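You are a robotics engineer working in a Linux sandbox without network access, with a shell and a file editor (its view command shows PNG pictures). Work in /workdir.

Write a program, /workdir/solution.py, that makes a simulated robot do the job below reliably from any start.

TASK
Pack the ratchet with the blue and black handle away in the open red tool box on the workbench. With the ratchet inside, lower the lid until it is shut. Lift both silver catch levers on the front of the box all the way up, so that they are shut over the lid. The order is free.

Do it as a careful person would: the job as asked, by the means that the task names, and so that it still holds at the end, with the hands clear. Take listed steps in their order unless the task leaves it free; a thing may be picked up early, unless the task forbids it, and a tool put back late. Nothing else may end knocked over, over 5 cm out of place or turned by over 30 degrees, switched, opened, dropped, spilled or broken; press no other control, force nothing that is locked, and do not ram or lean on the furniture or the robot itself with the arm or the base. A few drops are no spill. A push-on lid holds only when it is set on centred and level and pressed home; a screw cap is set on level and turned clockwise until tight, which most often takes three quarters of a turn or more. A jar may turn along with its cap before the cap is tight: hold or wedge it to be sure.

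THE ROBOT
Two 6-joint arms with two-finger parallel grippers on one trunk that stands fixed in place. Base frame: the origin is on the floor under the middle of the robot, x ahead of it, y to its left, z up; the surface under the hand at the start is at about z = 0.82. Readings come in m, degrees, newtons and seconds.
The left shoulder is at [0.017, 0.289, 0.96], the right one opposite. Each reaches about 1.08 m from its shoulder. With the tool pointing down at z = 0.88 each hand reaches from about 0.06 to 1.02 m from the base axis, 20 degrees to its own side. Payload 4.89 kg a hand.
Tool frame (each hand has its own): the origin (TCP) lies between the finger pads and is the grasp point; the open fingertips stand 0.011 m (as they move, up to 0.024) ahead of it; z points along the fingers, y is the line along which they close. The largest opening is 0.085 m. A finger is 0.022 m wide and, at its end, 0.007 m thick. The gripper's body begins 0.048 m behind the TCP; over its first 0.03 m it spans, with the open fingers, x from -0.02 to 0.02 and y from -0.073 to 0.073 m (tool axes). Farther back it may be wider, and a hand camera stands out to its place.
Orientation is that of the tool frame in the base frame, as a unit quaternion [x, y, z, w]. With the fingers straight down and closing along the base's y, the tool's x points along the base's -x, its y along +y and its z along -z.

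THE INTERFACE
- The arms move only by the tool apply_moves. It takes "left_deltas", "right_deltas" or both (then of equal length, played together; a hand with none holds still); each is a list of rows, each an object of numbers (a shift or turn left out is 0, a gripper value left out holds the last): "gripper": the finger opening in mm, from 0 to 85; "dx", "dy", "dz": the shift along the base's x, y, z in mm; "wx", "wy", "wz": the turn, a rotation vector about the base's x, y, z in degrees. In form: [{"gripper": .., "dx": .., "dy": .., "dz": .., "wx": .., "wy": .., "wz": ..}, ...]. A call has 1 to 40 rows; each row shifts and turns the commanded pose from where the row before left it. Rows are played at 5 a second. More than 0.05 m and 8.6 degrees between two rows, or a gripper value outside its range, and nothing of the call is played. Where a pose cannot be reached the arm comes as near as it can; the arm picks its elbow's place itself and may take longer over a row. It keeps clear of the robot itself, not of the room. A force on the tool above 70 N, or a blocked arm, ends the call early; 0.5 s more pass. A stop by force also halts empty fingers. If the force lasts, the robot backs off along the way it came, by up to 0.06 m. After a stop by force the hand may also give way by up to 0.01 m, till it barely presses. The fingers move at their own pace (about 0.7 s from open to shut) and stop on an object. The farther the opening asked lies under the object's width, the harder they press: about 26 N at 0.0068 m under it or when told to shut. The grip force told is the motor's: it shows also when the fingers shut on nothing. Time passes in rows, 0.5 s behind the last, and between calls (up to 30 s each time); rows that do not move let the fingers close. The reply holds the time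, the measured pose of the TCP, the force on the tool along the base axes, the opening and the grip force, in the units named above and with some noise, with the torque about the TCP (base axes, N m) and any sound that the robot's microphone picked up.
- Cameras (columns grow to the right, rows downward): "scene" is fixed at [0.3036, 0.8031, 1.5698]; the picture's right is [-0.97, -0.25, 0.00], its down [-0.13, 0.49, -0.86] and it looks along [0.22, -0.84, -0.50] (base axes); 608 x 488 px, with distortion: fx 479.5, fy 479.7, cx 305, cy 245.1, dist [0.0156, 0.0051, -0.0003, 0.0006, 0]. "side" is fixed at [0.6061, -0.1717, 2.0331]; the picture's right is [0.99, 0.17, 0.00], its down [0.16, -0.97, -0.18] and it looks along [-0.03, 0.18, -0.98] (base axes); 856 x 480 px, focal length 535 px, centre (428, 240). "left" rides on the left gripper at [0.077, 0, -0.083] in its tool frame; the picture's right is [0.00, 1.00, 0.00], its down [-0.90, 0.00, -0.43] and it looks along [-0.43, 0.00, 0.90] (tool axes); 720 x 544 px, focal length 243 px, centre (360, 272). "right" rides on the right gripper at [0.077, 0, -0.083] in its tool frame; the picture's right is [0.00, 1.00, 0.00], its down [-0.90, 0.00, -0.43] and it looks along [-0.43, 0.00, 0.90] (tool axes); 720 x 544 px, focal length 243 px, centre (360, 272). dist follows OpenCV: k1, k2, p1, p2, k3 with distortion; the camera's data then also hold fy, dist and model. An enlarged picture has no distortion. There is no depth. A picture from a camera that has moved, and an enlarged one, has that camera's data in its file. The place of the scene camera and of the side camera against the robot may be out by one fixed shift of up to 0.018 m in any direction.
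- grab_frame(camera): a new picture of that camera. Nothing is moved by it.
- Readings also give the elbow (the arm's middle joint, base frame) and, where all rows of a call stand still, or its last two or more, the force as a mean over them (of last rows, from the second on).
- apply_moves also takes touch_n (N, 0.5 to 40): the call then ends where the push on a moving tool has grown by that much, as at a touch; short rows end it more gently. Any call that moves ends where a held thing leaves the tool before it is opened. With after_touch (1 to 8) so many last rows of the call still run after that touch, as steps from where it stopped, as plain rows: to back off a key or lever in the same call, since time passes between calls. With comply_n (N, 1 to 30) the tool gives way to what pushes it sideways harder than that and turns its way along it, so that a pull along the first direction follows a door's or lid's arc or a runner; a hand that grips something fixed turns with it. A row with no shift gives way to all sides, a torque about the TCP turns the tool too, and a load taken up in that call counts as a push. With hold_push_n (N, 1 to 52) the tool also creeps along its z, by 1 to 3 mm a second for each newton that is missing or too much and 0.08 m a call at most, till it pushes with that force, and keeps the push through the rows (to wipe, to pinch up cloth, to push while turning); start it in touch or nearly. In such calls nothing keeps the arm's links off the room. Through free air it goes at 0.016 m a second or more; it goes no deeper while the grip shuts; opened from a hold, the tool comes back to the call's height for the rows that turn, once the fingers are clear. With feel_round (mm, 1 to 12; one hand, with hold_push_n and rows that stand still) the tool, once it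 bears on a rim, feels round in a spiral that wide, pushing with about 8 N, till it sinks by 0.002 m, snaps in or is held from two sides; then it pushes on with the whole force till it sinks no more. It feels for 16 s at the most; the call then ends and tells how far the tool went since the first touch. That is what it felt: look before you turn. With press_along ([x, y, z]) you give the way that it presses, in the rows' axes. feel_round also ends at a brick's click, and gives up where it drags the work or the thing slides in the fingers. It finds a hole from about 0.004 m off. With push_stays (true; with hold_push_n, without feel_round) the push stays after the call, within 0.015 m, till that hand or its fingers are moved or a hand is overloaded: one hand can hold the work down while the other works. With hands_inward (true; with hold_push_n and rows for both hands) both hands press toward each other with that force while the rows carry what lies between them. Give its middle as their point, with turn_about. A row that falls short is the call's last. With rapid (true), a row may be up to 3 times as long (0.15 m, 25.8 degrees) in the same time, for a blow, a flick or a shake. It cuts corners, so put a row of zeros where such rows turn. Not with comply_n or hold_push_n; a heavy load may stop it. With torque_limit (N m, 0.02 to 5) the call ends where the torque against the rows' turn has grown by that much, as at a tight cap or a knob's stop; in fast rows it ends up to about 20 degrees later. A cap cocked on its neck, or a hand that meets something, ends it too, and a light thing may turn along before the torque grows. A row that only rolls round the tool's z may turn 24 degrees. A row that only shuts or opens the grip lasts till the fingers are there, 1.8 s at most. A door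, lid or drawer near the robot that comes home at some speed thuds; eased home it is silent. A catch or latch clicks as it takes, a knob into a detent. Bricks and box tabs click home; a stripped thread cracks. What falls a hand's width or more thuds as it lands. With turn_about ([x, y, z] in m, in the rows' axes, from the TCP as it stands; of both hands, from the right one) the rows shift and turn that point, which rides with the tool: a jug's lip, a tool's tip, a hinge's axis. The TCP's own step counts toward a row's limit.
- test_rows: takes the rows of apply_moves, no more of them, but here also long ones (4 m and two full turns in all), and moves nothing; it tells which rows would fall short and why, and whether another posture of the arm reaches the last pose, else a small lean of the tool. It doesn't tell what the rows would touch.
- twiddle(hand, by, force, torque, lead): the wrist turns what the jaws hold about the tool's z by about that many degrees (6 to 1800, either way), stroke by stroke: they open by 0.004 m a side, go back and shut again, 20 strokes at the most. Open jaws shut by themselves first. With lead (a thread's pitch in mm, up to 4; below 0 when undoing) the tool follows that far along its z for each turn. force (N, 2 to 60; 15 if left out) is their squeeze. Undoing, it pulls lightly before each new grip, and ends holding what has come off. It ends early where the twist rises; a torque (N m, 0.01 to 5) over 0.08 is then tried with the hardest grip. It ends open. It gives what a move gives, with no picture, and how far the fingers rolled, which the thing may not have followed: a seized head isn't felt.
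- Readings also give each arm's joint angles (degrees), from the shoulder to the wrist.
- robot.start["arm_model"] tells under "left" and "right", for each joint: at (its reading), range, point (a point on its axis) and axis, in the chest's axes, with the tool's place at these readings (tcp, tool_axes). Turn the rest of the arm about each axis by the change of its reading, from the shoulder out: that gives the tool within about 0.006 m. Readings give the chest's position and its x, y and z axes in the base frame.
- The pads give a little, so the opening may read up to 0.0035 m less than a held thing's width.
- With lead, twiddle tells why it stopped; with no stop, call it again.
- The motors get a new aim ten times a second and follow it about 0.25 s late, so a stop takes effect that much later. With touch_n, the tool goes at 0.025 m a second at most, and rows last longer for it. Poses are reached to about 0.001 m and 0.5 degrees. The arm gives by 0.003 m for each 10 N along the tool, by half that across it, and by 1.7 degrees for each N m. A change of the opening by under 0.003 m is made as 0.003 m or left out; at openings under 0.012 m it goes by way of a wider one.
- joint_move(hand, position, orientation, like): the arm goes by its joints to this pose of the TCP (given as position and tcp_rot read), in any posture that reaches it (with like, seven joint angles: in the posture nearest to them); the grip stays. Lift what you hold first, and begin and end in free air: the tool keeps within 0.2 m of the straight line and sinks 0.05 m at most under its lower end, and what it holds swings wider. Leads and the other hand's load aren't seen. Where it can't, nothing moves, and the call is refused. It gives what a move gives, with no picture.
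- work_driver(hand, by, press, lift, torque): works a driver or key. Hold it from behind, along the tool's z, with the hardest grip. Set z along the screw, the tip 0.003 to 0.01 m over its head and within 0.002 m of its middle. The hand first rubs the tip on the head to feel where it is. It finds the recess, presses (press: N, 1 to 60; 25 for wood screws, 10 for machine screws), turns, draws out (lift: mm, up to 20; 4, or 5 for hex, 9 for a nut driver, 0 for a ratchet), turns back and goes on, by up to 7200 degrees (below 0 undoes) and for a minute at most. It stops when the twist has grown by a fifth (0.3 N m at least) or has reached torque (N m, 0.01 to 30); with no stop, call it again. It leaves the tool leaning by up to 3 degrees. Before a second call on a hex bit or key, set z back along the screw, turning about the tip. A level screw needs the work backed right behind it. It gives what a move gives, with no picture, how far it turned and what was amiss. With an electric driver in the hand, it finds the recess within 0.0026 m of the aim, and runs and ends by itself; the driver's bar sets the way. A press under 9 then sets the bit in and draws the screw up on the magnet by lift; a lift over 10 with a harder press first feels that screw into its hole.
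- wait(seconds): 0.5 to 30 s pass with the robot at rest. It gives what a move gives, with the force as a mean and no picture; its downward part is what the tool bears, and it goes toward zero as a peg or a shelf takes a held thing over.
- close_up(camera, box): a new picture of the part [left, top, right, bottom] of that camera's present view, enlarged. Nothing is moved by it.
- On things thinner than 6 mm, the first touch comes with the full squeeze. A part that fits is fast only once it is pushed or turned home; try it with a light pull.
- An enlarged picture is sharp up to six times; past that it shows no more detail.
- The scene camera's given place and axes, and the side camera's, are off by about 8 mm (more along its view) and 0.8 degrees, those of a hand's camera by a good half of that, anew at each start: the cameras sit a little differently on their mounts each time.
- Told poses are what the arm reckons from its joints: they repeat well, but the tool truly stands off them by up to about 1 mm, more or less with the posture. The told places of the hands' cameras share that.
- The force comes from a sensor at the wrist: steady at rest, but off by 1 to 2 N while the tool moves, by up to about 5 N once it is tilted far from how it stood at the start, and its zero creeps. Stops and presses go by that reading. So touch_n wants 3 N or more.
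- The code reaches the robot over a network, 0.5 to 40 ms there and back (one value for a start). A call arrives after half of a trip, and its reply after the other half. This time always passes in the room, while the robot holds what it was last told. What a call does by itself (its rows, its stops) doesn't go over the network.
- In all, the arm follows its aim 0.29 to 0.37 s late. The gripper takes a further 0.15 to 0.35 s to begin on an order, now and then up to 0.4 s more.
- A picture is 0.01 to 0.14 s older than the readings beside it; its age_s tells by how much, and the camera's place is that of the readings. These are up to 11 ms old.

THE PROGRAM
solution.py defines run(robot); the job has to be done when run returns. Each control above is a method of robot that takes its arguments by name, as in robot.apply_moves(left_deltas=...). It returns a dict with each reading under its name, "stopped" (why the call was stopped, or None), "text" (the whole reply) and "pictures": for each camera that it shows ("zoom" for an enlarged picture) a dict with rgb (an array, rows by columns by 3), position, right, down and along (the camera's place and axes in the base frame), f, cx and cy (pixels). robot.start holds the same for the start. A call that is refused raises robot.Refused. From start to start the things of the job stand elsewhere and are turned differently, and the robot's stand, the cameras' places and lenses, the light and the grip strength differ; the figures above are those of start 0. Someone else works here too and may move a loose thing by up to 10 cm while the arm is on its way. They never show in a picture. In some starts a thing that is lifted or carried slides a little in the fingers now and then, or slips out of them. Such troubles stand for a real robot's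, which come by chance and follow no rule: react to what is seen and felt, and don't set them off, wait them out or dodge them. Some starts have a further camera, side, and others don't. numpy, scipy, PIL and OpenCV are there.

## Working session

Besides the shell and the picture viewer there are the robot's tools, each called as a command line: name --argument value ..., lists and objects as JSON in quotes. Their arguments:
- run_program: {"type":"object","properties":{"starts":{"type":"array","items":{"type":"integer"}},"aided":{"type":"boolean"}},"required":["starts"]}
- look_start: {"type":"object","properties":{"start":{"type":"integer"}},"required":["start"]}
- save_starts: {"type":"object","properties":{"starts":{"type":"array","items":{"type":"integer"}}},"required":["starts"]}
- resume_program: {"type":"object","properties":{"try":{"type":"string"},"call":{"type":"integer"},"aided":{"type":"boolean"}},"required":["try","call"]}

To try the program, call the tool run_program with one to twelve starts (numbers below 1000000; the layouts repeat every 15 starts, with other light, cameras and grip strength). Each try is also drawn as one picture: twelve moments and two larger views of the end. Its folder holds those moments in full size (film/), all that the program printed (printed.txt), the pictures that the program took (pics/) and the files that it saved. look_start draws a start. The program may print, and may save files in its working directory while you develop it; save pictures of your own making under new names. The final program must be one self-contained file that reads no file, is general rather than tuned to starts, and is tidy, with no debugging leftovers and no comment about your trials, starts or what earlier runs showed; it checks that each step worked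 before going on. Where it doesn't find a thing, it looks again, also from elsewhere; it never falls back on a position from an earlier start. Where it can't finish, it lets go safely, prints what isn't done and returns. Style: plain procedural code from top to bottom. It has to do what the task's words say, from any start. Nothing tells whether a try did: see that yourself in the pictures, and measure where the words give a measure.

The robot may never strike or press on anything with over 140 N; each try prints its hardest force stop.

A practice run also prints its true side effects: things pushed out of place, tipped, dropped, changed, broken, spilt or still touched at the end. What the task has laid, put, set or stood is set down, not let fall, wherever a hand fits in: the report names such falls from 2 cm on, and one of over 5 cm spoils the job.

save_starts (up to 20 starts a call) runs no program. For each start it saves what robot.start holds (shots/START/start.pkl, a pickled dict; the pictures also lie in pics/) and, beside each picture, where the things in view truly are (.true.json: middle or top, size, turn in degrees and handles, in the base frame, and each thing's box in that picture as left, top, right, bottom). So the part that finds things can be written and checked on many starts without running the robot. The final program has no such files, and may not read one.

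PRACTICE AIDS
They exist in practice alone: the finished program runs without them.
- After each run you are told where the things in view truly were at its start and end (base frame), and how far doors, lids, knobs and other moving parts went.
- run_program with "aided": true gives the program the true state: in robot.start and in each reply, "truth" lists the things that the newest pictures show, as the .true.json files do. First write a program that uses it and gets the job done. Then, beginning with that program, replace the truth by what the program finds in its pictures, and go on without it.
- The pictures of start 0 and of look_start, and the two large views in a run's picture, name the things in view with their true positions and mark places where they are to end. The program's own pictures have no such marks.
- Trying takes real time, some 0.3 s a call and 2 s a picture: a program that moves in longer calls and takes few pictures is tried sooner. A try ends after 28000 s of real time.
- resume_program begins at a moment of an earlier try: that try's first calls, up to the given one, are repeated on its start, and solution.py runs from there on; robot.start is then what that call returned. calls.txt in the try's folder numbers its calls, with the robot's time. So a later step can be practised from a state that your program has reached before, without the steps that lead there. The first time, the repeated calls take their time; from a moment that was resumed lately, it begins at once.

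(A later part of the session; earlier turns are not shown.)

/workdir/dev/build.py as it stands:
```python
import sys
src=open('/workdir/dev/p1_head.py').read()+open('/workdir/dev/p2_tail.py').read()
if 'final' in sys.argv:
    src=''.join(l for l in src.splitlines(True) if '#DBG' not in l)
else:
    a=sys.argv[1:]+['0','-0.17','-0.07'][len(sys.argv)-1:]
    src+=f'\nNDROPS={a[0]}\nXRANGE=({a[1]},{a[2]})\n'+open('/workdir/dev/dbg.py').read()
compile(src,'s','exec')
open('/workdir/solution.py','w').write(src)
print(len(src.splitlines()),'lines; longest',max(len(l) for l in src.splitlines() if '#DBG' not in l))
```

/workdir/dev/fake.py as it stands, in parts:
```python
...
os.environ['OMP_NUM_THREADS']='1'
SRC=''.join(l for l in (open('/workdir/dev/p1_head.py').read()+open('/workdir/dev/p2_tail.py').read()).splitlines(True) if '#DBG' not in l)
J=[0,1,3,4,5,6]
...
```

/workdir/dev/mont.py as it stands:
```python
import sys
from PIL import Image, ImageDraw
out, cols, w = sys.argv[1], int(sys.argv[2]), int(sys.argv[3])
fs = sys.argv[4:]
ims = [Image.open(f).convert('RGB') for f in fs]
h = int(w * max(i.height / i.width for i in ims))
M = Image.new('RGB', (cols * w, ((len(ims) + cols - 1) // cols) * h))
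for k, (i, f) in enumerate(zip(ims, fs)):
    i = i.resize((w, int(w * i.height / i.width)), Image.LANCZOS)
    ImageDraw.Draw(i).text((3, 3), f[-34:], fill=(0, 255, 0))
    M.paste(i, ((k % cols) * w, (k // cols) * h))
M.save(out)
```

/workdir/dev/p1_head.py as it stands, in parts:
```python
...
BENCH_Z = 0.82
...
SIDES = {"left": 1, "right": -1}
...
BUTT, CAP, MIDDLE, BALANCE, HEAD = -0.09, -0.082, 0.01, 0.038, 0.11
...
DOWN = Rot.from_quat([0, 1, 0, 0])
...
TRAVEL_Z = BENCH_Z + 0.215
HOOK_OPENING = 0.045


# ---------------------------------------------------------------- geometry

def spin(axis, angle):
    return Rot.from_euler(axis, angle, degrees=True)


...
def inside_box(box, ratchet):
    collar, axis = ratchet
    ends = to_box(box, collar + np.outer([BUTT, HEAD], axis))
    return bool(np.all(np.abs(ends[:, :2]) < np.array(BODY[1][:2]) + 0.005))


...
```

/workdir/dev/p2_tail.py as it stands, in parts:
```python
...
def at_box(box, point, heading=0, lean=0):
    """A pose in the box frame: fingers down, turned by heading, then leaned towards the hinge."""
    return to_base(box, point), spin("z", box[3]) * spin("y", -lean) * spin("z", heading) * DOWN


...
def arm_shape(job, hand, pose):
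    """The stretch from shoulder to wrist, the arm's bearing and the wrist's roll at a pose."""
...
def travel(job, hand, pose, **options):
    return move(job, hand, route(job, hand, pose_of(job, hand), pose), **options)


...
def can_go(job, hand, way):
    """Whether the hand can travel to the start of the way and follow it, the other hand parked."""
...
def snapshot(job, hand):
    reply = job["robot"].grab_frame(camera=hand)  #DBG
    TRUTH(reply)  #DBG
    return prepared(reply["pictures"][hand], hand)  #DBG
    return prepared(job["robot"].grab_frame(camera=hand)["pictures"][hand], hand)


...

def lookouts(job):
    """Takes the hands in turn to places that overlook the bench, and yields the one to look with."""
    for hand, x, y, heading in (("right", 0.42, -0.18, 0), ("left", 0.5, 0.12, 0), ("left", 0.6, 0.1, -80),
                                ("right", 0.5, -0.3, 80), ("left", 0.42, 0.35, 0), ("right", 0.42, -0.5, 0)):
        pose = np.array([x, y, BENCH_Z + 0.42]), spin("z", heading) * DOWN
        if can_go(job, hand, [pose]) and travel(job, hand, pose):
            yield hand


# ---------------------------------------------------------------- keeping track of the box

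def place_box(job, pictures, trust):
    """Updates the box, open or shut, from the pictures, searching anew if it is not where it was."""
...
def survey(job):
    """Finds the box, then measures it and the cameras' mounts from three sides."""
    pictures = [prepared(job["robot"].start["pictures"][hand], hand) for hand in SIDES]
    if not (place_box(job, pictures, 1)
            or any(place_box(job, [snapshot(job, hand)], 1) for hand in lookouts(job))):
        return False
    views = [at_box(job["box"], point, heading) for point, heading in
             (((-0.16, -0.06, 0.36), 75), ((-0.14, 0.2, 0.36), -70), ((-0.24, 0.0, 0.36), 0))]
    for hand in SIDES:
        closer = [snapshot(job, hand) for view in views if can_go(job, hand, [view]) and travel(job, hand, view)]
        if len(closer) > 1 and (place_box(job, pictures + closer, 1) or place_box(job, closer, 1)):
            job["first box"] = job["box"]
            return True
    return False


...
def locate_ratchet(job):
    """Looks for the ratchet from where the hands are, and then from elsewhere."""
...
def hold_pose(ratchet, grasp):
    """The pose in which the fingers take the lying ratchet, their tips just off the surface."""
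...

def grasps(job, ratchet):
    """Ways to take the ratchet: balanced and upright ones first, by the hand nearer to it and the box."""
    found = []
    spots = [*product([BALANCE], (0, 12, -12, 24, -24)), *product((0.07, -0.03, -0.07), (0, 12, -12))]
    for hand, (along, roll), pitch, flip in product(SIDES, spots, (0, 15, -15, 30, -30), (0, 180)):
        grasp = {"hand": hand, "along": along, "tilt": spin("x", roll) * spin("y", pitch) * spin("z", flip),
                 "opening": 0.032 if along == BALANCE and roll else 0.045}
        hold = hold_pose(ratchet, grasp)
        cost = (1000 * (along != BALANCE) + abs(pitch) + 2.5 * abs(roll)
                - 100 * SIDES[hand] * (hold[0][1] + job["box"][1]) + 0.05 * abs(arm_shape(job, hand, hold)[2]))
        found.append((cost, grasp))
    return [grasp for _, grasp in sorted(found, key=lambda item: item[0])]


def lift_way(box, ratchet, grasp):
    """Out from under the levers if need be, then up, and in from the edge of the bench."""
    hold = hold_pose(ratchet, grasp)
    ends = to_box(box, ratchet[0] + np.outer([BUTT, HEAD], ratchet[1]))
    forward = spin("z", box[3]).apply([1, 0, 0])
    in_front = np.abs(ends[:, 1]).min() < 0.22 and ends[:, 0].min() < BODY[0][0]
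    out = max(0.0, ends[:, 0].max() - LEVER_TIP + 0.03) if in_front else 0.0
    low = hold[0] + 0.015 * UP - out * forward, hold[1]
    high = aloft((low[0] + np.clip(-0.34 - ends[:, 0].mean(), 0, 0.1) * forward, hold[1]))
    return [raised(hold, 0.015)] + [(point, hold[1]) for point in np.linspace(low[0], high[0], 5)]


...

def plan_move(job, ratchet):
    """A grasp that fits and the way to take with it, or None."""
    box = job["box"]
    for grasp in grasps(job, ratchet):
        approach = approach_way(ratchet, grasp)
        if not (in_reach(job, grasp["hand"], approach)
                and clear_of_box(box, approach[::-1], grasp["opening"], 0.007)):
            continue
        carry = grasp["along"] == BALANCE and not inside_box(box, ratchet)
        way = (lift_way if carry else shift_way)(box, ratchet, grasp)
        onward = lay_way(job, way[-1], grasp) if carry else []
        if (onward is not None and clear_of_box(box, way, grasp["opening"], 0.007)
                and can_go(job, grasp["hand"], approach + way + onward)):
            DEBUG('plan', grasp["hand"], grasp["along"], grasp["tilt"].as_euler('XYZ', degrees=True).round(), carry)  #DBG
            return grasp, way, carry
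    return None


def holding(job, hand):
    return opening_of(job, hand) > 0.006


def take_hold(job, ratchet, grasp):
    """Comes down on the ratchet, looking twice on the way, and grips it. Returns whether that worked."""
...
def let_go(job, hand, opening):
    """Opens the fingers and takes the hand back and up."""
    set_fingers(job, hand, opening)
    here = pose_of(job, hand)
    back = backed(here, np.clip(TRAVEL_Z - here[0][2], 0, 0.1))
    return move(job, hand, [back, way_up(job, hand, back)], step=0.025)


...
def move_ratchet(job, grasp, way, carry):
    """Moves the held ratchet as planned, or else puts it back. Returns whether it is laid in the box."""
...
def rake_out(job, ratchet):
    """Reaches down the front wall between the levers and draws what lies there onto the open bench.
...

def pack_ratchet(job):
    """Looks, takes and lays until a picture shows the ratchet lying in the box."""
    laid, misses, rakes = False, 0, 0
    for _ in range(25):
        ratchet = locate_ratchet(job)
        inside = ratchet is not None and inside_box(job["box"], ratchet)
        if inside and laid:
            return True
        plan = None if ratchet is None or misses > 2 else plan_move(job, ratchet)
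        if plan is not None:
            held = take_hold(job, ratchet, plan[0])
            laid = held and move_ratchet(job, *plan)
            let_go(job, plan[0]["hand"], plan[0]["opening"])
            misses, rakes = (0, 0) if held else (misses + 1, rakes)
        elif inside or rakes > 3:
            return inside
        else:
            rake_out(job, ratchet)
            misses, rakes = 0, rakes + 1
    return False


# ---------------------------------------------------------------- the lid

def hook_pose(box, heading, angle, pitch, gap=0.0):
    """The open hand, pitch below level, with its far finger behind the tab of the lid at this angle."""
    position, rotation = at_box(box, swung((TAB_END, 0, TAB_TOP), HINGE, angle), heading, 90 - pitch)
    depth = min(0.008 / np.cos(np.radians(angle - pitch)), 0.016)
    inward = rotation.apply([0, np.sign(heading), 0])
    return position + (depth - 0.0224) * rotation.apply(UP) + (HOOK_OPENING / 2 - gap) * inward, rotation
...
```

run_program --starts '[15,17,23,27]' --aided true

```text
start 15: the program ran to its end; ended at 144 s after 66 calls; force stops 0; side effects: none; picture: runs/020_start15/film.png
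truly, at the start (base frame, m): ratchet middle [0.35, -0.161, 0.836], turned 106.0 degrees; tool box top [0.68, 0.08, 0.822], turned 90.0 degrees; tool box lid middle [0.851, 0.08, 1.037], turned to 105.0 degrees (shut 0.0, open 105.0); left tool box catch middle [0.553, 0.2, 0.902], turned to 100.0 degrees (shut 0.0, open 100.0); right tool box catch middle [0.553, -0.04, 0.902], turned to 100.0 degrees (shut 0.0, open 100.0)
truly, at the end (base frame, m): ratchet middle [0.681, 0.078, 0.839], turned 91.0 degrees; tool box top [0.679, 0.08, 0.822], turned 90.0 degrees; tool box lid middle [0.676, 0.08, 0.987], turned to -0.0 degrees (shut 0.0, open 105.0); left tool box catch middle [0.569, 0.2, 0.938], turned to 0.0 degrees (shut 0.0, open 100.0); right tool box catch middle [0.569, -0.04, 0.938], turned to 0.2 degrees (shut 0.0, open 100.0); 13 mm spanner middle [0.37, -0.5, 0.824], turned 0.0 degrees
truly, parts that move: tool box lid turns from 0 (shut) to 105 (open) degrees: 105 at the start, -0 to 105 on the way, -0 at the end; left tool box catch turns from 0 (shut) to 100 (open) degrees: 100 at the start, 0 to 100 on the way, 0 at the end; right tool box catch turns from 0 (shut) to 100 (open) degrees: 100 at the start, 0.2 to 100 on the way, 0.2 at the end
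The ratchet is packed, the lid is down and both catches are shut.

start 17: the program ran to its end; ended at 124 s after 62 calls; force stops 0; side effects: none; picture: runs/020_start17/film.png
truly, at the start (base frame, m): ratchet middle [0.334, -0.082, 0.836], turned 39.0 degrees; tool box top [0.73, 0.13, 0.822], turned 90.0 degrees; tool box lid middle [0.901, 0.13, 1.037], turned to 105.0 degrees (shut 0.0, open 105.0); left tool box catch middle [0.603, 0.25, 0.902], turned to 100.0 degrees (shut 0.0, open 100.0); right tool box catch middle [0.603, 0.01, 0.902], turned to 100.0 degrees (shut 0.0, open 100.0)
truly, at the end (base frame, m): ratchet middle [0.731, 0.128, 0.839], turned 90.0 degrees; tool box top [0.729, 0.13, 0.822], turned 90.0 degrees; tool box lid middle [0.727, 0.13, 0.987], turned to -0.0 degrees (shut 0.0, open 105.0); left tool box catch middle [0.619, 0.25, 0.938], turned to 0.0 degrees (shut 0.0, open 100.0); right tool box catch middle [0.619, 0.01, 0.938], turned to 0.2 degrees (shut 0.0, open 100.0); 13 mm spanner middle [0.42, -0.45, 0.824], turned 0.0 degrees
truly, parts that move: tool box lid turns from 0 (shut) to 105 (open) degrees: 105 at the start, -0 to 105 on the way, -0 at the end; left tool box catch turns from 0 (shut) to 100 (open) degrees: 100 at the start, 0 to 100 on the way, 0 at the end; right tool box catch turns from 0 (shut) to 100 (open) degrees: 100 at the start, 0.2 to 100 on the way, 0.2 at the end
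The ratchet is packed, the lid is down and both catches are shut.

start 23: the program ran to its end; ended at 157 s after 77 calls; force stops 0; side effects: none; picture: runs/020_start23/film.png
truly, at the start (base frame, m): ratchet middle [0.458, -0.239, 0.836], turned 18.0 degrees; tool box top [0.73, 0.08, 0.822], turned 90.0 degrees; tool box lid middle [0.901, 0.08, 1.037], turned to 105.0 degrees (shut 0.0, open 105.0); left tool box catch middle [0.603, 0.2, 0.902], turned to 100.0 degrees (shut 0.0, open 100.0); right tool box catch middle [0.603, -0.04, 0.902], turned to 100.0 degrees (shut 0.0, open 100.0)
truly, at the end (base frame, m): ratchet middle [0.73, 0.03, 0.839], turned 90.0 degrees; tool box top [0.729, 0.08, 0.822], turned 90.0 degrees; tool box lid middle [0.726, 0.08, 0.987], turned to -0.0 degrees (shut 0.0, open 105.0); left tool box catch middle [0.619, 0.201, 0.938], turned to 0.0 degrees (shut 0.0, open 100.0); right tool box catch middle [0.619, -0.039, 0.938], turned to 0.2 degrees (shut 0.0, open 100.0); 13 mm spanner middle [0.42, -0.5, 0.824], turned 0.0 degrees
truly, parts that move: tool box lid turns from 0 (shut) to 105 (open) degrees: 105 at the start, -0 to 105 on the way, -0 at the end; left tool box catch turns from 0 (shut) to 100 (open) degrees: 100 at the start, 0 to 100 on the way, 0 at the end; right tool box catch turns from 0 (shut) to 100 (open) degrees: 100 at the start, 0.2 to 100 on the way, 0.2 at the end
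The ratchet is packed, the lid is down and both catches are shut.

start 27: the program ran to its end; ended at 140 s after 66 calls; force stops 0; side effects: none; picture: runs/020_start27/film.png
truly, at the start (base frame, m): ratchet middle [0.35, -0.123, 0.836], turned -84.0 degrees; tool box top [0.629, 0.102, 0.822], turned 95.0 degrees; tool box lid middle [0.799, 0.118, 1.037], turned to 105.0 degrees (shut 0.0, open 105.0); left tool box catch middle [0.491, 0.209, 0.902], turned to 100.0 degrees (shut 0.0, open 100.0); right tool box catch middle [0.513, -0.029, 0.902], turned to 100.0 degrees (shut 0.0, open 100.0)
truly, at the end (base frame, m): ratchet middle [0.627, 0.106, 0.839], turned -85.0 degrees; tool box top [0.629, 0.102, 0.822], turned 95.0 degrees; tool box lid middle [0.626, 0.102, 0.987], turned to -0.0 degrees (shut 0.0, open 105.0); left tool box catch middle [0.508, 0.211, 0.938], turned to 0.0 degrees (shut 0.0, open 100.0); right tool box catch middle [0.531, -0.028, 0.938], turned to 0.2 degrees (shut 0.0, open 100.0); 13 mm spanner middle [0.37, -0.45, 0.824], turned 0.0 degrees
truly, parts that move: tool box lid turns from 0 (shut) to 105 (open) degrees: 105 at the start, -0 to 105 on the way, -0 at the end; left tool box catch turns from 0 (shut) to 100 (open) degrees: 100 at the start, 0 to 100 on the way, 0 at the end; right tool box catch turns from 0 (shut) to 100 (open) degrees: 100 at the start, 0.2 to 100 on the way, 0.2 at the end
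The ratchet is packed, the lid is down and both catches are shut.
```

```bash
cd /workdir; python3 dev/logs.py 020 | cut -c1-200 | grep -v 'lever -1'
```

```text
== 020_start15
   lid right (50, 70)
== 020_start17
   lid left (42, 64)
== 020_start23
     moved right t 38.5 [0.4835, -0.1133, 1.0351] off 0.3010 46.8 F [0.4, 0.5, -0.1] w 0.0 stopped in row 5 : LOST  ['heard: thud']
   held [28.  0. 11.] tilt 4 [1.001, 1.048] 0.0156
== 020_start27
   lid right (42, 64)
```

```bash
cd /workdir; python3 dev/build.py final; grep -nE 'DEBUG|INFO|DBG|TRUTH|truth|open\(|DROP|RATERR|HELD' solution.py; awk 'length>110{print FILENAME": "FNR": "length}' solution.py; python3 -m pyflakes solution.py 2>&1 | head
```

```text
877 lines; longest 113
solution.py: 525: 113
solution.py: 578: 111
python3.13: No module named pyflakes
```

run_program --starts '[3000,3001,3002,3003,3004,3005,3006,3007]'

```text
start 3000: the program ran to its end; ended at 132 s after 64 calls; force stops 0; side effects: none; picture: runs/021_start3000/film.png
truly, at the start (base frame, m): ratchet middle [0.35, -0.161, 0.836], turned 106.0 degrees; tool box top [0.68, 0.08, 0.822], turned 90.0 degrees; tool box lid middle [0.851, 0.08, 1.037], turned to 105.0 degrees (shut 0.0, open 105.0); left tool box catch middle [0.553, 0.2, 0.902], turned to 100.0 degrees (shut 0.0, open 100.0); right tool box catch middle [0.553, -0.04, 0.902], turned to 100.0 degrees (shut 0.0, open 100.0)
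truly, at the end (base frame, m): ratchet middle [0.682, 0.076, 0.839], turned 90.0 degrees; tool box top [0.68, 0.08, 0.822], turned 90.0 degrees; tool box lid middle [0.677, 0.08, 0.987], turned to -0.0 degrees (shut 0.0, open 105.0); left tool box catch middle [0.57, 0.2, 0.938], turned to 0.0 degrees (shut 0.0, open 100.0); right tool box catch middle [0.57, -0.04, 0.938], turned to 0.2 degrees (shut 0.0, open 100.0); 13 mm spanner middle [0.37, -0.5, 0.824], turned 0.0 degrees
truly, parts that move: tool box lid turns from 0 (shut) to 105 (open) degrees: 105 at the start, -0 to 105 on the way, -0 at the end; left tool box catch turns from 0 (shut) to 100 (open) degrees: 100 at the start, 0 to 100 on the way, 0 at the end; right tool box catch turns from 0 (shut) to 100 (open) degrees: 100 at the start, 0.2 to 100 on the way, 0.2 at the end
The ratchet is packed, the lid is down and both catches are shut.

start 3001: the program ran to its end; ended at 135 s after 70 calls; force stops 0; side effects: none; picture: runs/021_start3001/film.png
truly, at the start (base frame, m): ratchet middle [0.355, 0.046, 0.836], turned -165.0 degrees; tool box top [0.73, 0.18, 0.822], turned 90.0 degrees; tool box lid middle [0.901, 0.18, 1.037], turned to 105.0 degrees (shut 0.0, open 105.0); left tool box catch middle [0.603, 0.3, 0.902], turned to 100.0 degrees (shut 0.0, open 100.0); right tool box catch middle [0.603, 0.06, 0.902], turned to 100.0 degrees (shut 0.0, open 100.0)
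truly, at the end (base frame, m): ratchet middle [0.728, 0.181, 0.839], turned -90.0 degrees; tool box top [0.729, 0.18, 0.822], turned 90.0 degrees; tool box lid middle [0.726, 0.18, 0.987], turned to -0.0 degrees (shut 0.0, open 105.0); left tool box catch middle [0.619, 0.301, 0.938], turned to 0.0 degrees (shut 0.0, open 100.0); right tool box catch middle [0.619, 0.061, 0.938], turned to 0.2 degrees (shut 0.0, open 100.0)
truly, parts that move: tool box lid turns from 0 (shut) to 105 (open) degrees: 105 at the start, -0 to 105 on the way, -0 at the end; left tool box catch turns from 0 (shut) to 100 (open) degrees: 100 at the start, 0 to 100 on the way, 0 at the end; right tool box catch turns from 0 (shut) to 100 (open) degrees: 100 at the start, 0.2 to 100 on the way, 0.2 at the end
The ratchet is packed, the lid is down and both catches are shut.

start 3002: the program ran to its end; ended at 172 s after 85 calls; force stops 0; side effects: none; picture: runs/021_start3002/film.png
truly, at the start (base frame, m): ratchet middle [0.334, -0.082, 0.836], turned 39.0 degrees; tool box top [0.73, 0.13, 0.822], turned 90.0 degrees; tool box lid middle [0.901, 0.13, 1.037], turned to 105.0 degrees (shut 0.0, open 105.0); left tool box catch middle [0.603, 0.25, 0.902], turned to 100.0 degrees (shut 0.0, open 100.0); right tool box catch middle [0.603, 0.01, 0.902], turned to 100.0 degrees (shut 0.0, open 100.0)
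truly, at the end (base frame, m): ratchet middle [0.731, 0.129, 0.839], turned 91.0 degrees; tool box top [0.729, 0.13, 0.822], turned 90.0 degrees; tool box lid middle [0.726, 0.13, 0.987], turned to -0.0 degrees (shut 0.0, open 105.0); left tool box catch middle [0.619, 0.25, 0.938], turned to 0.0 degrees (shut 0.0, open 100.0); right tool box catch middle [0.619, 0.01, 0.938], turned to 0.2 degrees (shut 0.0, open 100.0); 13 mm spanner middle [0.42, -0.45, 0.824], turned 0.0 degrees
truly, parts that move: tool box lid turns from 0 (shut) to 105 (open) degrees: 105 at the start, -0 to 105 on the way, -0 at the end; left tool box catch turns from 0 (shut) to 100 (open) degrees: 100 at the start, 0 to 100 on the way, 0 at the end; right tool box catch turns from 0 (shut) to 100 (open) degrees: 100 at the start, 0.2 to 100 on the way, 0.2 at the end
The ratchet is packed, the lid is down and both catches are shut.

start 3003: the program ran to its end; ended at 169 s after 82 calls; force stops 0; side effects: none; picture: runs/021_start3003/film.png
truly, at the start (base frame, m): ratchet middle [0.473, -0.105, 0.836], turned -128.0 degrees; tool box top [0.73, 0.08, 0.822], turned 90.0 degrees; tool box lid middle [0.901, 0.08, 1.037], turned to 105.0 degrees (shut 0.0, open 105.0); left tool box catch middle [0.603, 0.2, 0.902], turned to 100.0 degrees (shut 0.0, open 100.0); right tool box catch middle [0.603, -0.04, 0.902], turned to 100.0 degrees (shut 0.0, open 100.0)
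truly, at the end (base frame, m): ratchet middle [0.729, 0.081, 0.839], turned -90.0 degrees; tool box top [0.729, 0.08, 0.822], turned 90.0 degrees; tool box lid middle [0.726, 0.08, 0.987], turned to -0.0 degrees (shut 0.0, open 105.0); left tool box catch middle [0.619, 0.2, 0.938], turned to 0.0 degrees (shut 0.0, open 100.0); right tool box catch middle [0.619, -0.04, 0.938], turned to 0.0 degrees (shut 0.0, open 100.0); 13 mm spanner middle [0.42, -0.5, 0.824], turned 0.0 degrees
truly, parts that move: tool box lid turns from 0 (shut) to 105 (open) degrees: 105 at the start, -0 to 105 on the way, -0 at the end; left tool box catch turns from 0 (shut) to 100 (open) degrees: 100 at the start, 0 to 100 on the way, 0 at the end; right tool box catch turns from 0 (shut) to 100 (open) degrees: 100 at the start, 0 to 100 on the way, 0 at the end
The ratchet is packed, the lid is down and both catches are shut.

start 3004: the program ran to its end; ended at 127 s after 62 calls; force stops 0; side effects: none; picture: runs/021_start3004/film.png
truly, at the start (base frame, m): ratchet middle [0.473, 0.033, 0.836], turned -119.0 degrees; tool box top [0.68, 0.18, 0.822], turned 90.0 degrees; tool box lid middle [0.851, 0.18, 1.037], turned to 105.0 degrees (shut 0.0, open 105.0); left tool box catch middle [0.553, 0.3, 0.902], turned to 100.0 degrees (shut 0.0, open 100.0); right tool box catch middle [0.553, 0.06, 0.902], turned to 100.0 degrees (shut 0.0, open 100.0)
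truly, at the end (base frame, m): ratchet middle [0.679, 0.183, 0.839], turned -90.0 degrees; tool box top [0.679, 0.18, 0.822], turned 90.0 degrees; tool box lid middle [0.676, 0.18, 0.987], turned to -0.0 degrees (shut 0.0, open 105.0); left tool box catch middle [0.569, 0.3, 0.938], turned to 0.0 degrees (shut 0.0, open 100.0); right tool box catch middle [0.569, 0.06, 0.938], turned to 0.2 degrees (shut 0.0, open 100.0); 13 mm spanner middle [0.37, -0.4, 0.824], turned 0.0 degrees
truly, parts that move: tool box lid turns from 0 (shut) to 105 (open) degrees: 105 at the start, -0 to 105 on the way, -0 at the end; left tool box catch turns from 0 (shut) to 100 (open) degrees: 100 at the start, 0 to 100 on the way, 0 at the end; right tool box catch turns from 0 (shut) to 100 (open) degrees: 100 at the start, 0.2 to 100 on the way, 0.2 at the end
The ratchet is packed, the lid is down and both catches are shut.

start 3005: the program ran to its end; ended at 123 s after 62 calls; force stops 0; side effects: none; picture: runs/021_start3005/film.png
truly, at the start (base frame, m): ratchet middle [0.277, -0.055, 0.836], turned 113.0 degrees; tool box top [0.654, 0.104, 0.822], turned 92.0 degrees; tool box lid middle [0.825, 0.109, 1.037], turned to 105.0 degrees (shut 0.0, open 105.0); left tool box catch middle [0.523, 0.22, 0.902], turned to 100.0 degrees (shut 0.0, open 100.0); right tool box catch middle [0.53, -0.02, 0.902], turned to 100.0 degrees (shut 0.0, open 100.0)
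truly, at the end (base frame, m): ratchet middle [0.656, 0.102, 0.839], turned 92.0 degrees; tool box top [0.654, 0.104, 0.822], turned 92.0 degrees; tool box lid middle [0.651, 0.104, 0.987], turned to -0.0 degrees (shut 0.0, open 105.0); left tool box catch middle [0.54, 0.22, 0.938], turned to 0.0 degrees (shut 0.0, open 100.0); right tool box catch middle [0.548, -0.02, 0.938], turned to 0.0 degrees (shut 0.0, open 100.0); 13 mm spanner middle [0.37, -0.5, 0.824], turned 0.0 degrees
truly, parts that move: tool box lid turns from 0 (shut) to 105 (open) degrees: 105 at the start, -0 to 105 on the way, -0 at the end; left tool box catch turns from 0 (shut) to 100 (open) degrees: 100 at the start, 0 to 100 on the way, 0 at the end; right tool box catch turns from 0 (shut) to 100 (open) degrees: 100 at the start, -0 to 100 on the way, 0 at the end
The ratchet is packed, the lid is down and both catches are shut.

start 3006: the program ran to its end; ended at 160 s after 88 calls; force stops 0; side effects: none; picture: runs/021_start3006/film.png
truly, at the start (base frame, m): ratchet middle [0.463, -0.264, 0.836], turned -179.0 degrees; tool box top [0.78, 0.13, 0.822], turned 90.0 degrees; tool box lid middle [0.951, 0.13, 1.037], turned to 105.0 degrees (shut 0.0, open 105.0); left tool box catch middle [0.653, 0.25, 0.902], turned to 100.0 degrees (shut 0.0, open 100.0); right tool box catch middle [0.653, 0.01, 0.902], turned to 100.0 degrees (shut 0.0, open 100.0)
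truly, at the end (base frame, m): ratchet middle [0.786, 0.089, 0.839], turned -90.0 degrees; tool box top [0.778, 0.13, 0.822], turned 90.0 degrees; tool box lid middle [0.775, 0.13, 0.987], turned to -0.0 degrees (shut 0.0, open 105.0); left tool box catch middle [0.668, 0.25, 0.938], turned to 0.0 degrees (shut 0.0, open 100.0); right tool box catch middle [0.668, 0.01, 0.938], turned to 0.2 degrees (shut 0.0, open 100.0)
truly, parts that move: tool box lid turns from 0 (shut) to 105 (open) degrees: 105 at the start, -0 to 105 on the way, -0 at the end; left tool box catch turns from 0 (shut) to 100 (open) degrees: 100 at the start, 0 to 100 on the way, 0 at the end; right tool box catch turns from 0 (shut) to 100 (open) degrees: 100 at the start, 0.2 to 100 on the way, 0.2 at the end
The ratchet is packed, the lid is down and both catches are shut.

start 3007: the program ran to its end; ended at 226 s after 134 calls; force stops 0; side effects: none; picture: runs/021_start3007/film.png
truly, at the start (base frame, m): ratchet middle [0.459, -0.355, 0.836], turned -38.0 degrees; tool box top [0.741, 0.165, 0.822], turned 84.0 degrees; tool box lid middle [0.911, 0.147, 1.037], turned to 105.0 degrees (shut 0.0, open 105.0); left tool box catch middle [0.627, 0.297, 0.902], turned to 100.0 degrees (shut 0.0, open 100.0); right tool box catch middle [0.602, 0.059, 0.902], turned to 100.0 degrees (shut 0.0, open 100.0)
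truly, at the end (base frame, m): ratchet middle [0.737, 0.165, 0.836], turned -97.0 degrees; tool box top [0.74, 0.165, 0.822], turned 84.0 degrees; tool box lid middle [0.738, 0.165, 0.987], turned to -0.0 degrees (shut 0.0, open 105.0); left tool box catch middle [0.643, 0.295, 0.938], turned to 0.0 degrees (shut 0.0, open 100.0); right tool box catch middle [0.619, 0.057, 0.938], turned to 0.0 degrees (shut 0.0, open 100.0); 13 mm spanner middle [0.47, -0.5, 0.824], turned 0.0 degrees
truly, parts that move: tool box lid turns from 0 (shut) to 105 (open) degrees: 105 at the start, -0 to 105 on the way, -0 at the end; left tool box catch turns from 0 (shut) to 100 (open) degrees: 100 at the start, 0 to 100 on the way, 0 at the end; right tool box catch turns from 0 (shut) to 100 (open) degrees: 100 at the start, -0 to 100 on the way, 0 at the end
The ratchet is packed, the lid is down and both catches are shut.
```

View /workdir/runs/021_start3007/film.png

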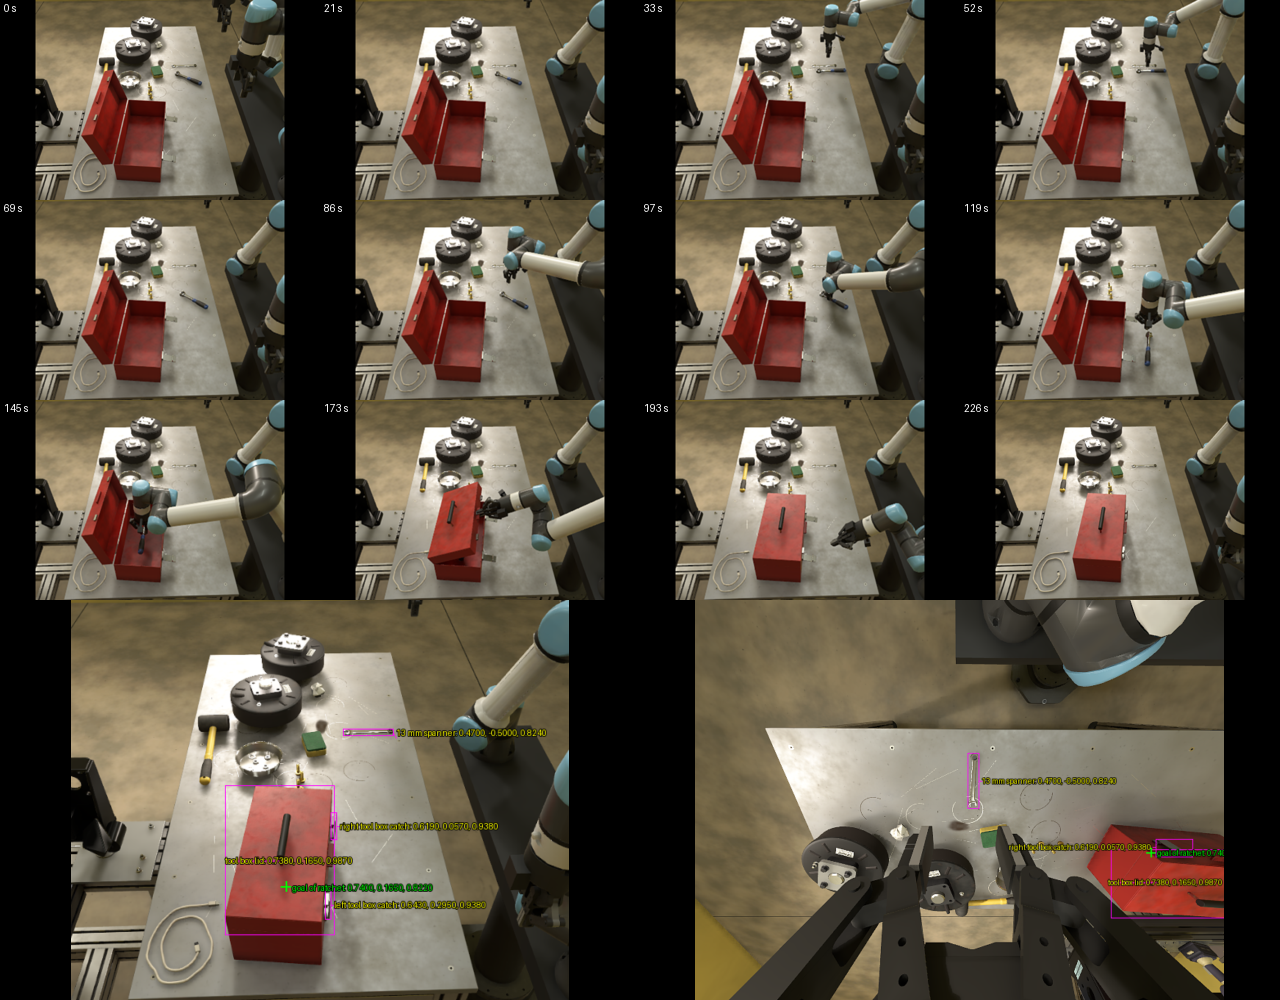

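```bash
cd /workdir; ls runs/021_start3007 runs/021_start3007/film; cat runs/021_start3007/printed.txt; python3 dev/mont.py view/m.png 6 260 $(ls runs/021_start3007/pics/*.png | grep -E 'left|right' | sed -n 6,35p)
```

```text
runs/021_start3007:
calls.txt
film
film.png
pics
printed.txt
solution.py

runs/021_start3007/film:
00_0s.png
01_21s.png
02_33s.png
03_52s.png
04_69s.png
05_86s.png
06_97s.png
07_119s.png
08_145s.png
09_173s.png
10_193s.png
11_226s.png
The ratchet is packed, the lid is down and both catches are shut.
```

View /workdir/view/m.png

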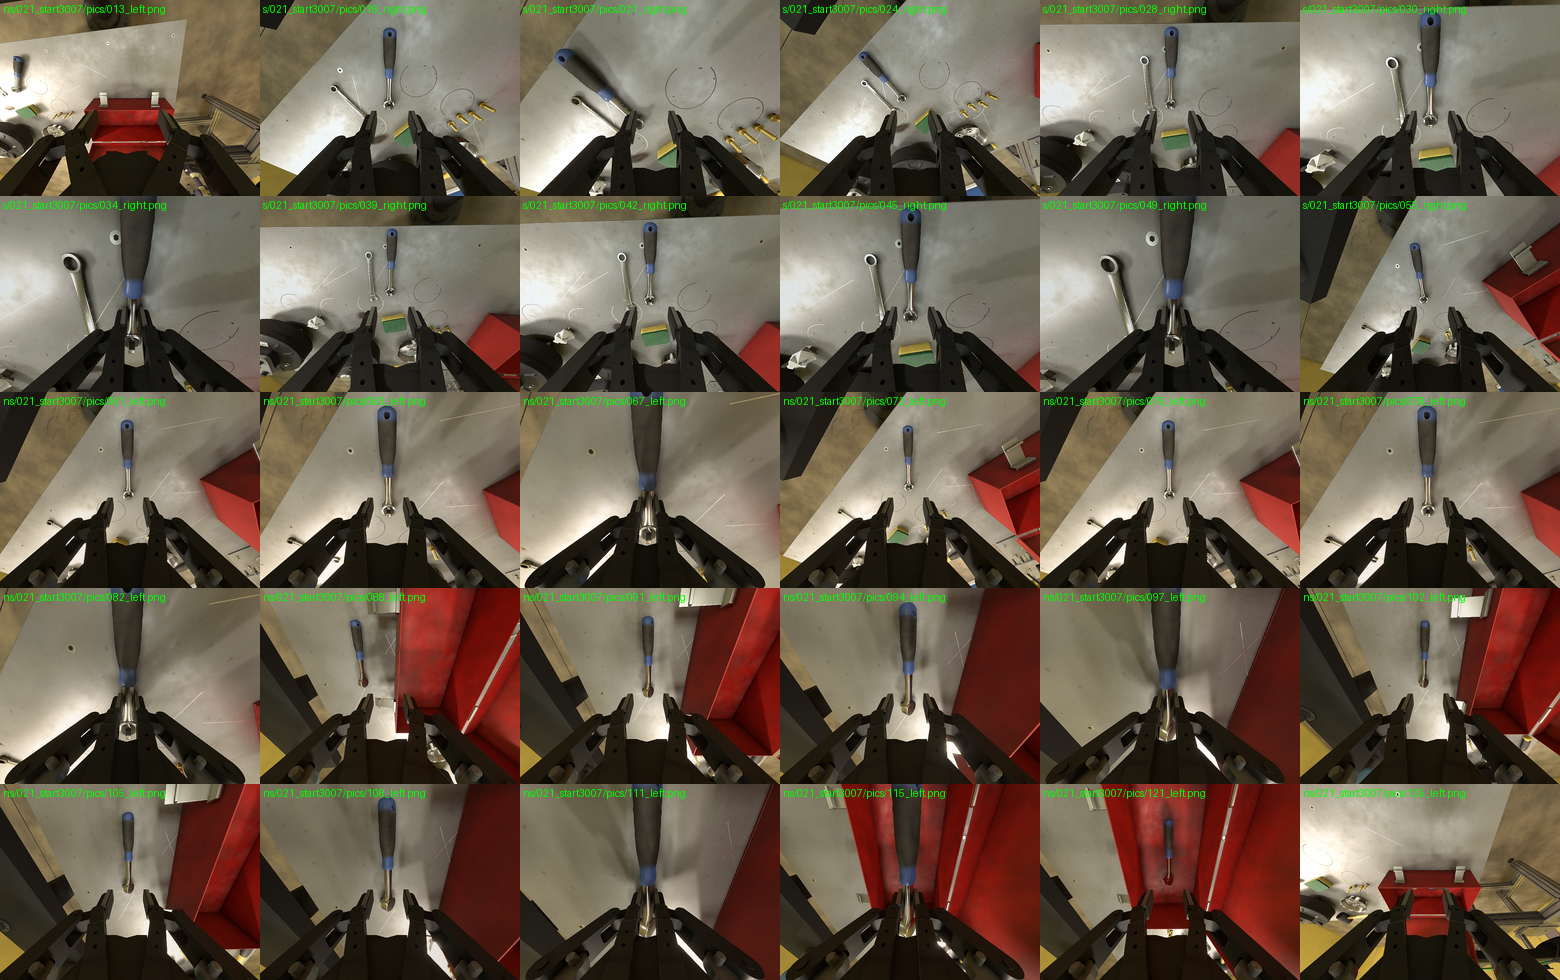

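```bash
cd /workdir; awk '{printf "%s:%s:%s  ", $1,$2,substr($4,1,5)} NR%9==0{print ""}' runs/021_start3007/calls.txt | sed -n 2,13p; grep -h LOST -c /dev/null; for d in runs/01[0-9]_start* runs/020_start*; do [ -f $d/log.txt ] && echo "$(basename $d) $(grep -c '^collar' $d/log.txt)/$(grep -c 'held thing left' $d/log.txt)"; done | tr '\n' ' '
```

```text
10:16.2:grab_  11:17.8:grab_  12:21.1:apply  13:21.1:test_  14:23.8:apply  15:23.8:grab_  16:27.4:apply  17:27.4:grab_  18:28.7:apply  
19:30.6:apply  20:30.6:grab_  21:30.8:test_  22:33.5:apply  23:33.5:grab_  24:37.0:apply  25:37.0:grab_  26:40.4:apply  27:42.3:apply  
28:42.3:grab_  29:43.7:apply  30:45.5:apply  31:47.2:apply  32:47.2:grab_  33:47.4:test_  34:48.5:apply  35:48.5:grab_  36:52.0:apply  
37:52.0:grab_  38:55.4:apply  39:57.2:apply  40:57.2:grab_  41:59.8:apply  42:62.5:apply  43:64.6:apply  44:65.4:apply  45:65.4:grab_  
46:68.7:apply  47:68.7:test_  48:73.7:apply  49:73.7:grab_  50:77.3:apply  51:77.3:grab_  52:80.6:apply  53:82.5:apply  54:82.5:grab_  
55:84.4:apply  56:86.3:apply  57:87.3:apply  58:87.3:grab_  59:87.5:test_  60:88.6:apply  61:88.6:grab_  62:92.2:apply  63:92.2:grab_  
64:95.5:apply  65:97.4:apply  66:97.4:grab_  67:99.9:apply  68:103.9:apply  69:105.7:apply  70:106.6:apply  71:106.6:grab_  72:106.8:test_  
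73:108.7:apply  74:108.7:grab_  75:112.2:apply  76:112.2:grab_  77:115.5:apply  78:117.4:apply  79:117.4:grab_  80:119.2:apply  81:121.0:apply  
82:122.3:apply  83:122.3:grab_  84:122.5:test_  85:124.3:apply  86:124.3:grab_  87:127.9:apply  88:127.9:grab_  89:131.2:apply  90:133.1:apply  
91:133.1:grab_  92:135.6:apply  93:138.7:apply  94:138.7:grab_  95:144.6:apply  96:147.7:apply  97:149.6:apply  98:151.8:apply  99:151.8:grab_  
100:152.0:test_  101:155.8:apply  102:155.8:grab_  103:156.3:test_  104:160.2:apply  105:164.0:apply  106:166.7:apply  107:168.5:apply  108:173.0:apply  
109:174.7:apply  110:182.2:apply  111:183.6:apply  112:185.3:apply  113:185.3:test_  114:189.7:apply  115:189.7:grab_  116:190.1:test_  117:192.6:apply  
0
011_start0 1/0 011_start1 1/0 011_start10 1/0 011_start11 1/0 011_start12 1/0 011_start2 1/0 011_start3 1/1 011_start4 1/0 011_start5 3/2 011_start7 2/1 011_start8 1/0 011_start9 1/0 012_start101 8/4 012_start102 1/0 012_start103 4/0 012_start104 3/0 012_start105 4/1 012_start106 3/0 012_start107 3/0 012_start108 3/0 013_start110 6/3 013_start111 3/0 013_start112 4/1 013_start113 1/0 013_start114 5/2 013_start115 3/0 014_start116 3/0 014_start117 3/1 014_start118 2/0 014_start119 3/0 014_start120 3/0 014_start121 3/0 015_start117 3/1 015_start118 2/0 015_start119 2/0 015_start120 3/1 015_start122 2/0 015_start123 1/0 016_start117 4/1 016_start118 3/0 016_start119 3/0 016_start120 5/2 016_start123 3/0 016_start124 3/0 017_start13 3/2 017_start15 1/0 017_start16 1/0 017_start17 1/0 017_start18 4/3 017_start19 1/0 017_start20 1/0 017_start21 1/0 018_start15 1/0 018_start17 1/0 018_start23 3/1 018_start27 1/0 019_start15 1/0 019_start17 1/0 019_start23 1/0 019_start27 1/0 020_start15 1/0 020_start17 1/0 020_start23 2/1 020_start27 1/0 
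```

```bash
cd /workdir; cp solution.py dev/solution_021.py; python3 - <<'E'
p='/workdir/dev/p2_tail.py'
s=open(p).read()
def rep(a,b):
    global s
    assert s.count(a)==1,(a,s.count(a))
    s=s.replace(a,b)
a=s.index('def lookouts'); b=s.index('# ---------------------------------------------------------------- keeping track')
s=s[:a]+'''def lookouts(job):
    """Takes the hands in turn to places that overlook the bench, and yields the one to look with."""
    places = [(hand, (np.array([x, y, BENCH_Z + 0.42]), spin("z", heading) * DOWN))
              for hand, x, y, heading in LOOKOUTS]
    if job["box"] is not None:
        places.insert(2, ("left", at_box(job["box"], (-0.02, 0.05, 0.3), -80, 10)))
    for hand, pose in places:
        if can_go(job, hand, [pose]) and travel(job, hand, pose):
            yield hand


'''+s[b:]
rep('''        closer = [snapshot(job, hand) for view in views if can_go(job, hand, [view]) and travel(job, hand, view)]
''','''        closer = [snapshot(job, hand) for view in views
                  if can_go(job, hand, [view]) and travel(job, hand, view)]
''')
a=s.index('def grasps'); b=s.index('def lift_way')
s=s[:a]+'''def grasps(job, ratchet, missed):
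    """Ways to take the ratchet: balanced and upright ones first, by the hand nearer to it and the box.

    missed lists the places along it where a grip has failed; each gets one more chance.
    """
    found = []
    spots = [*product([BALANCE], (0, 12, -12, 24, -24)), *product((0.07, -0.03, -0.07), (0, 12, -12))]
    spots = [(along, roll) for along, roll in spots if missed.count(along) < 2]
    for hand, (along, roll), pitch, flip in product(SIDES, spots, (0, 15, -15, 30, -30), (0, 180)):
        grasp = {"hand": hand, "along": along, "tilt": spin("x", roll) * spin("y", pitch) * spin("z", flip),
                 "opening": 0.032 if along == BALANCE and (roll or missed) else 0.045}
        hold = hold_pose(ratchet, grasp)
        nearness = SIDES[hand] * (hold[0][1] + job["box"][1])
        cost = (1000 * (along != BALANCE) + abs(pitch) + 2.5 * abs(roll) - 100 * nearness
                + 0.05 * abs(arm_shape(job, hand, hold)[2]))
        found.append((cost, grasp))
    return [grasp for _, grasp in sorted(found, key=lambda item: item[0])]


'''+s[b:]
rep("def plan_move(job, ratchet):","def plan_move(job, ratchet, missed):")
rep('"""A grasp that fits and the way to take with it, or None."""','"""A grasp that fits, the way to take with it and whether that is a carry to the box; or None."""')
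rep("for grasp in grasps(job, ratchet):","for grasp in grasps(job, ratchet, missed):")
a=s.index('def pack_ratchet'); b=s.index('# ---------------------------------------------------------------- the lid')
s=s[:a]+'''def pack_ratchet(job):
    """Looks, takes and lays until a picture shows the ratchet lying in the box."""
    laid, missed, rakes = False, [], 0
    for _ in range(40):
        ratchet = locate_ratchet(job)
        inside = ratchet is not None and inside_box(job["box"], ratchet)
        if inside and laid:
            return True
        plan = None if ratchet is None else plan_move(job, ratchet, missed)
        if plan is None:
            if inside or rakes > 3:
                return inside
            print("The ratchet is out of sight or reach; clearing the front of the box.")
            rake_out(job, ratchet)
            missed, rakes = [], rakes + 1
            continue
        grasp, way, carry = plan
        if take_hold(job, ratchet, grasp):
            laid, missed, rakes = move_ratchet(job, grasp, way, carry), [], 0
            if not holding(job, grasp["hand"]):
                print("The ratchet slipped out of the fingers; looking for it again.")
        else:
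            print("The ratchet could not be taken where it was seen; looking again.")
            laid, missed = False, missed + [grasp["along"]]
        let_go(job, grasp["hand"], grasp["opening"])
    return False


'''+s[b:]
open(p,'w').write(s)
p='/workdir/dev/p1_head.py'
s=open(p).read()
rep('''HOOK_OPENING = 0.045
''','''HOOK_OPENING = 0.045
# Hand, x, y and heading of places that overlook the whole bench between them.
LOOKOUTS = [("right", 0.42, -0.18, 0), ("left", 0.5, 0.12, 0), ("left", 0.6, 0.1, -80),
            ("right", 0.5, -0.3, 80), ("left", 0.42, 0.35, 0), ("right", 0.42, -0.5, 0)]
''')
open(p,'w').write(s)
E
python3 dev/build.py; cd /tmp/fk; OMP_NUM_THREADS=1 OPENBLAS_NUM_THREADS=1 python3 /workdir/dev/fake.py 800 900 2>&1 | cut -c1-360 | tail
```

```text
972 lines; longest 231
832 [8.00e-01 1.00e-02 8.20e-01 7.92e+00 1.05e+02] [-0.31  0.09  0.02] 128 [('Not done: shut the lid, shut the left catch, shut the right catch.',)] [] 141
872 [  0.8    0.     0.82   4.36 105.  ] [-0.37 -0.03  0.02] -71 [('Not done: shut the lid, shut the left catch, shut the right catch.',)] [] 205
2 of 100 failed
```

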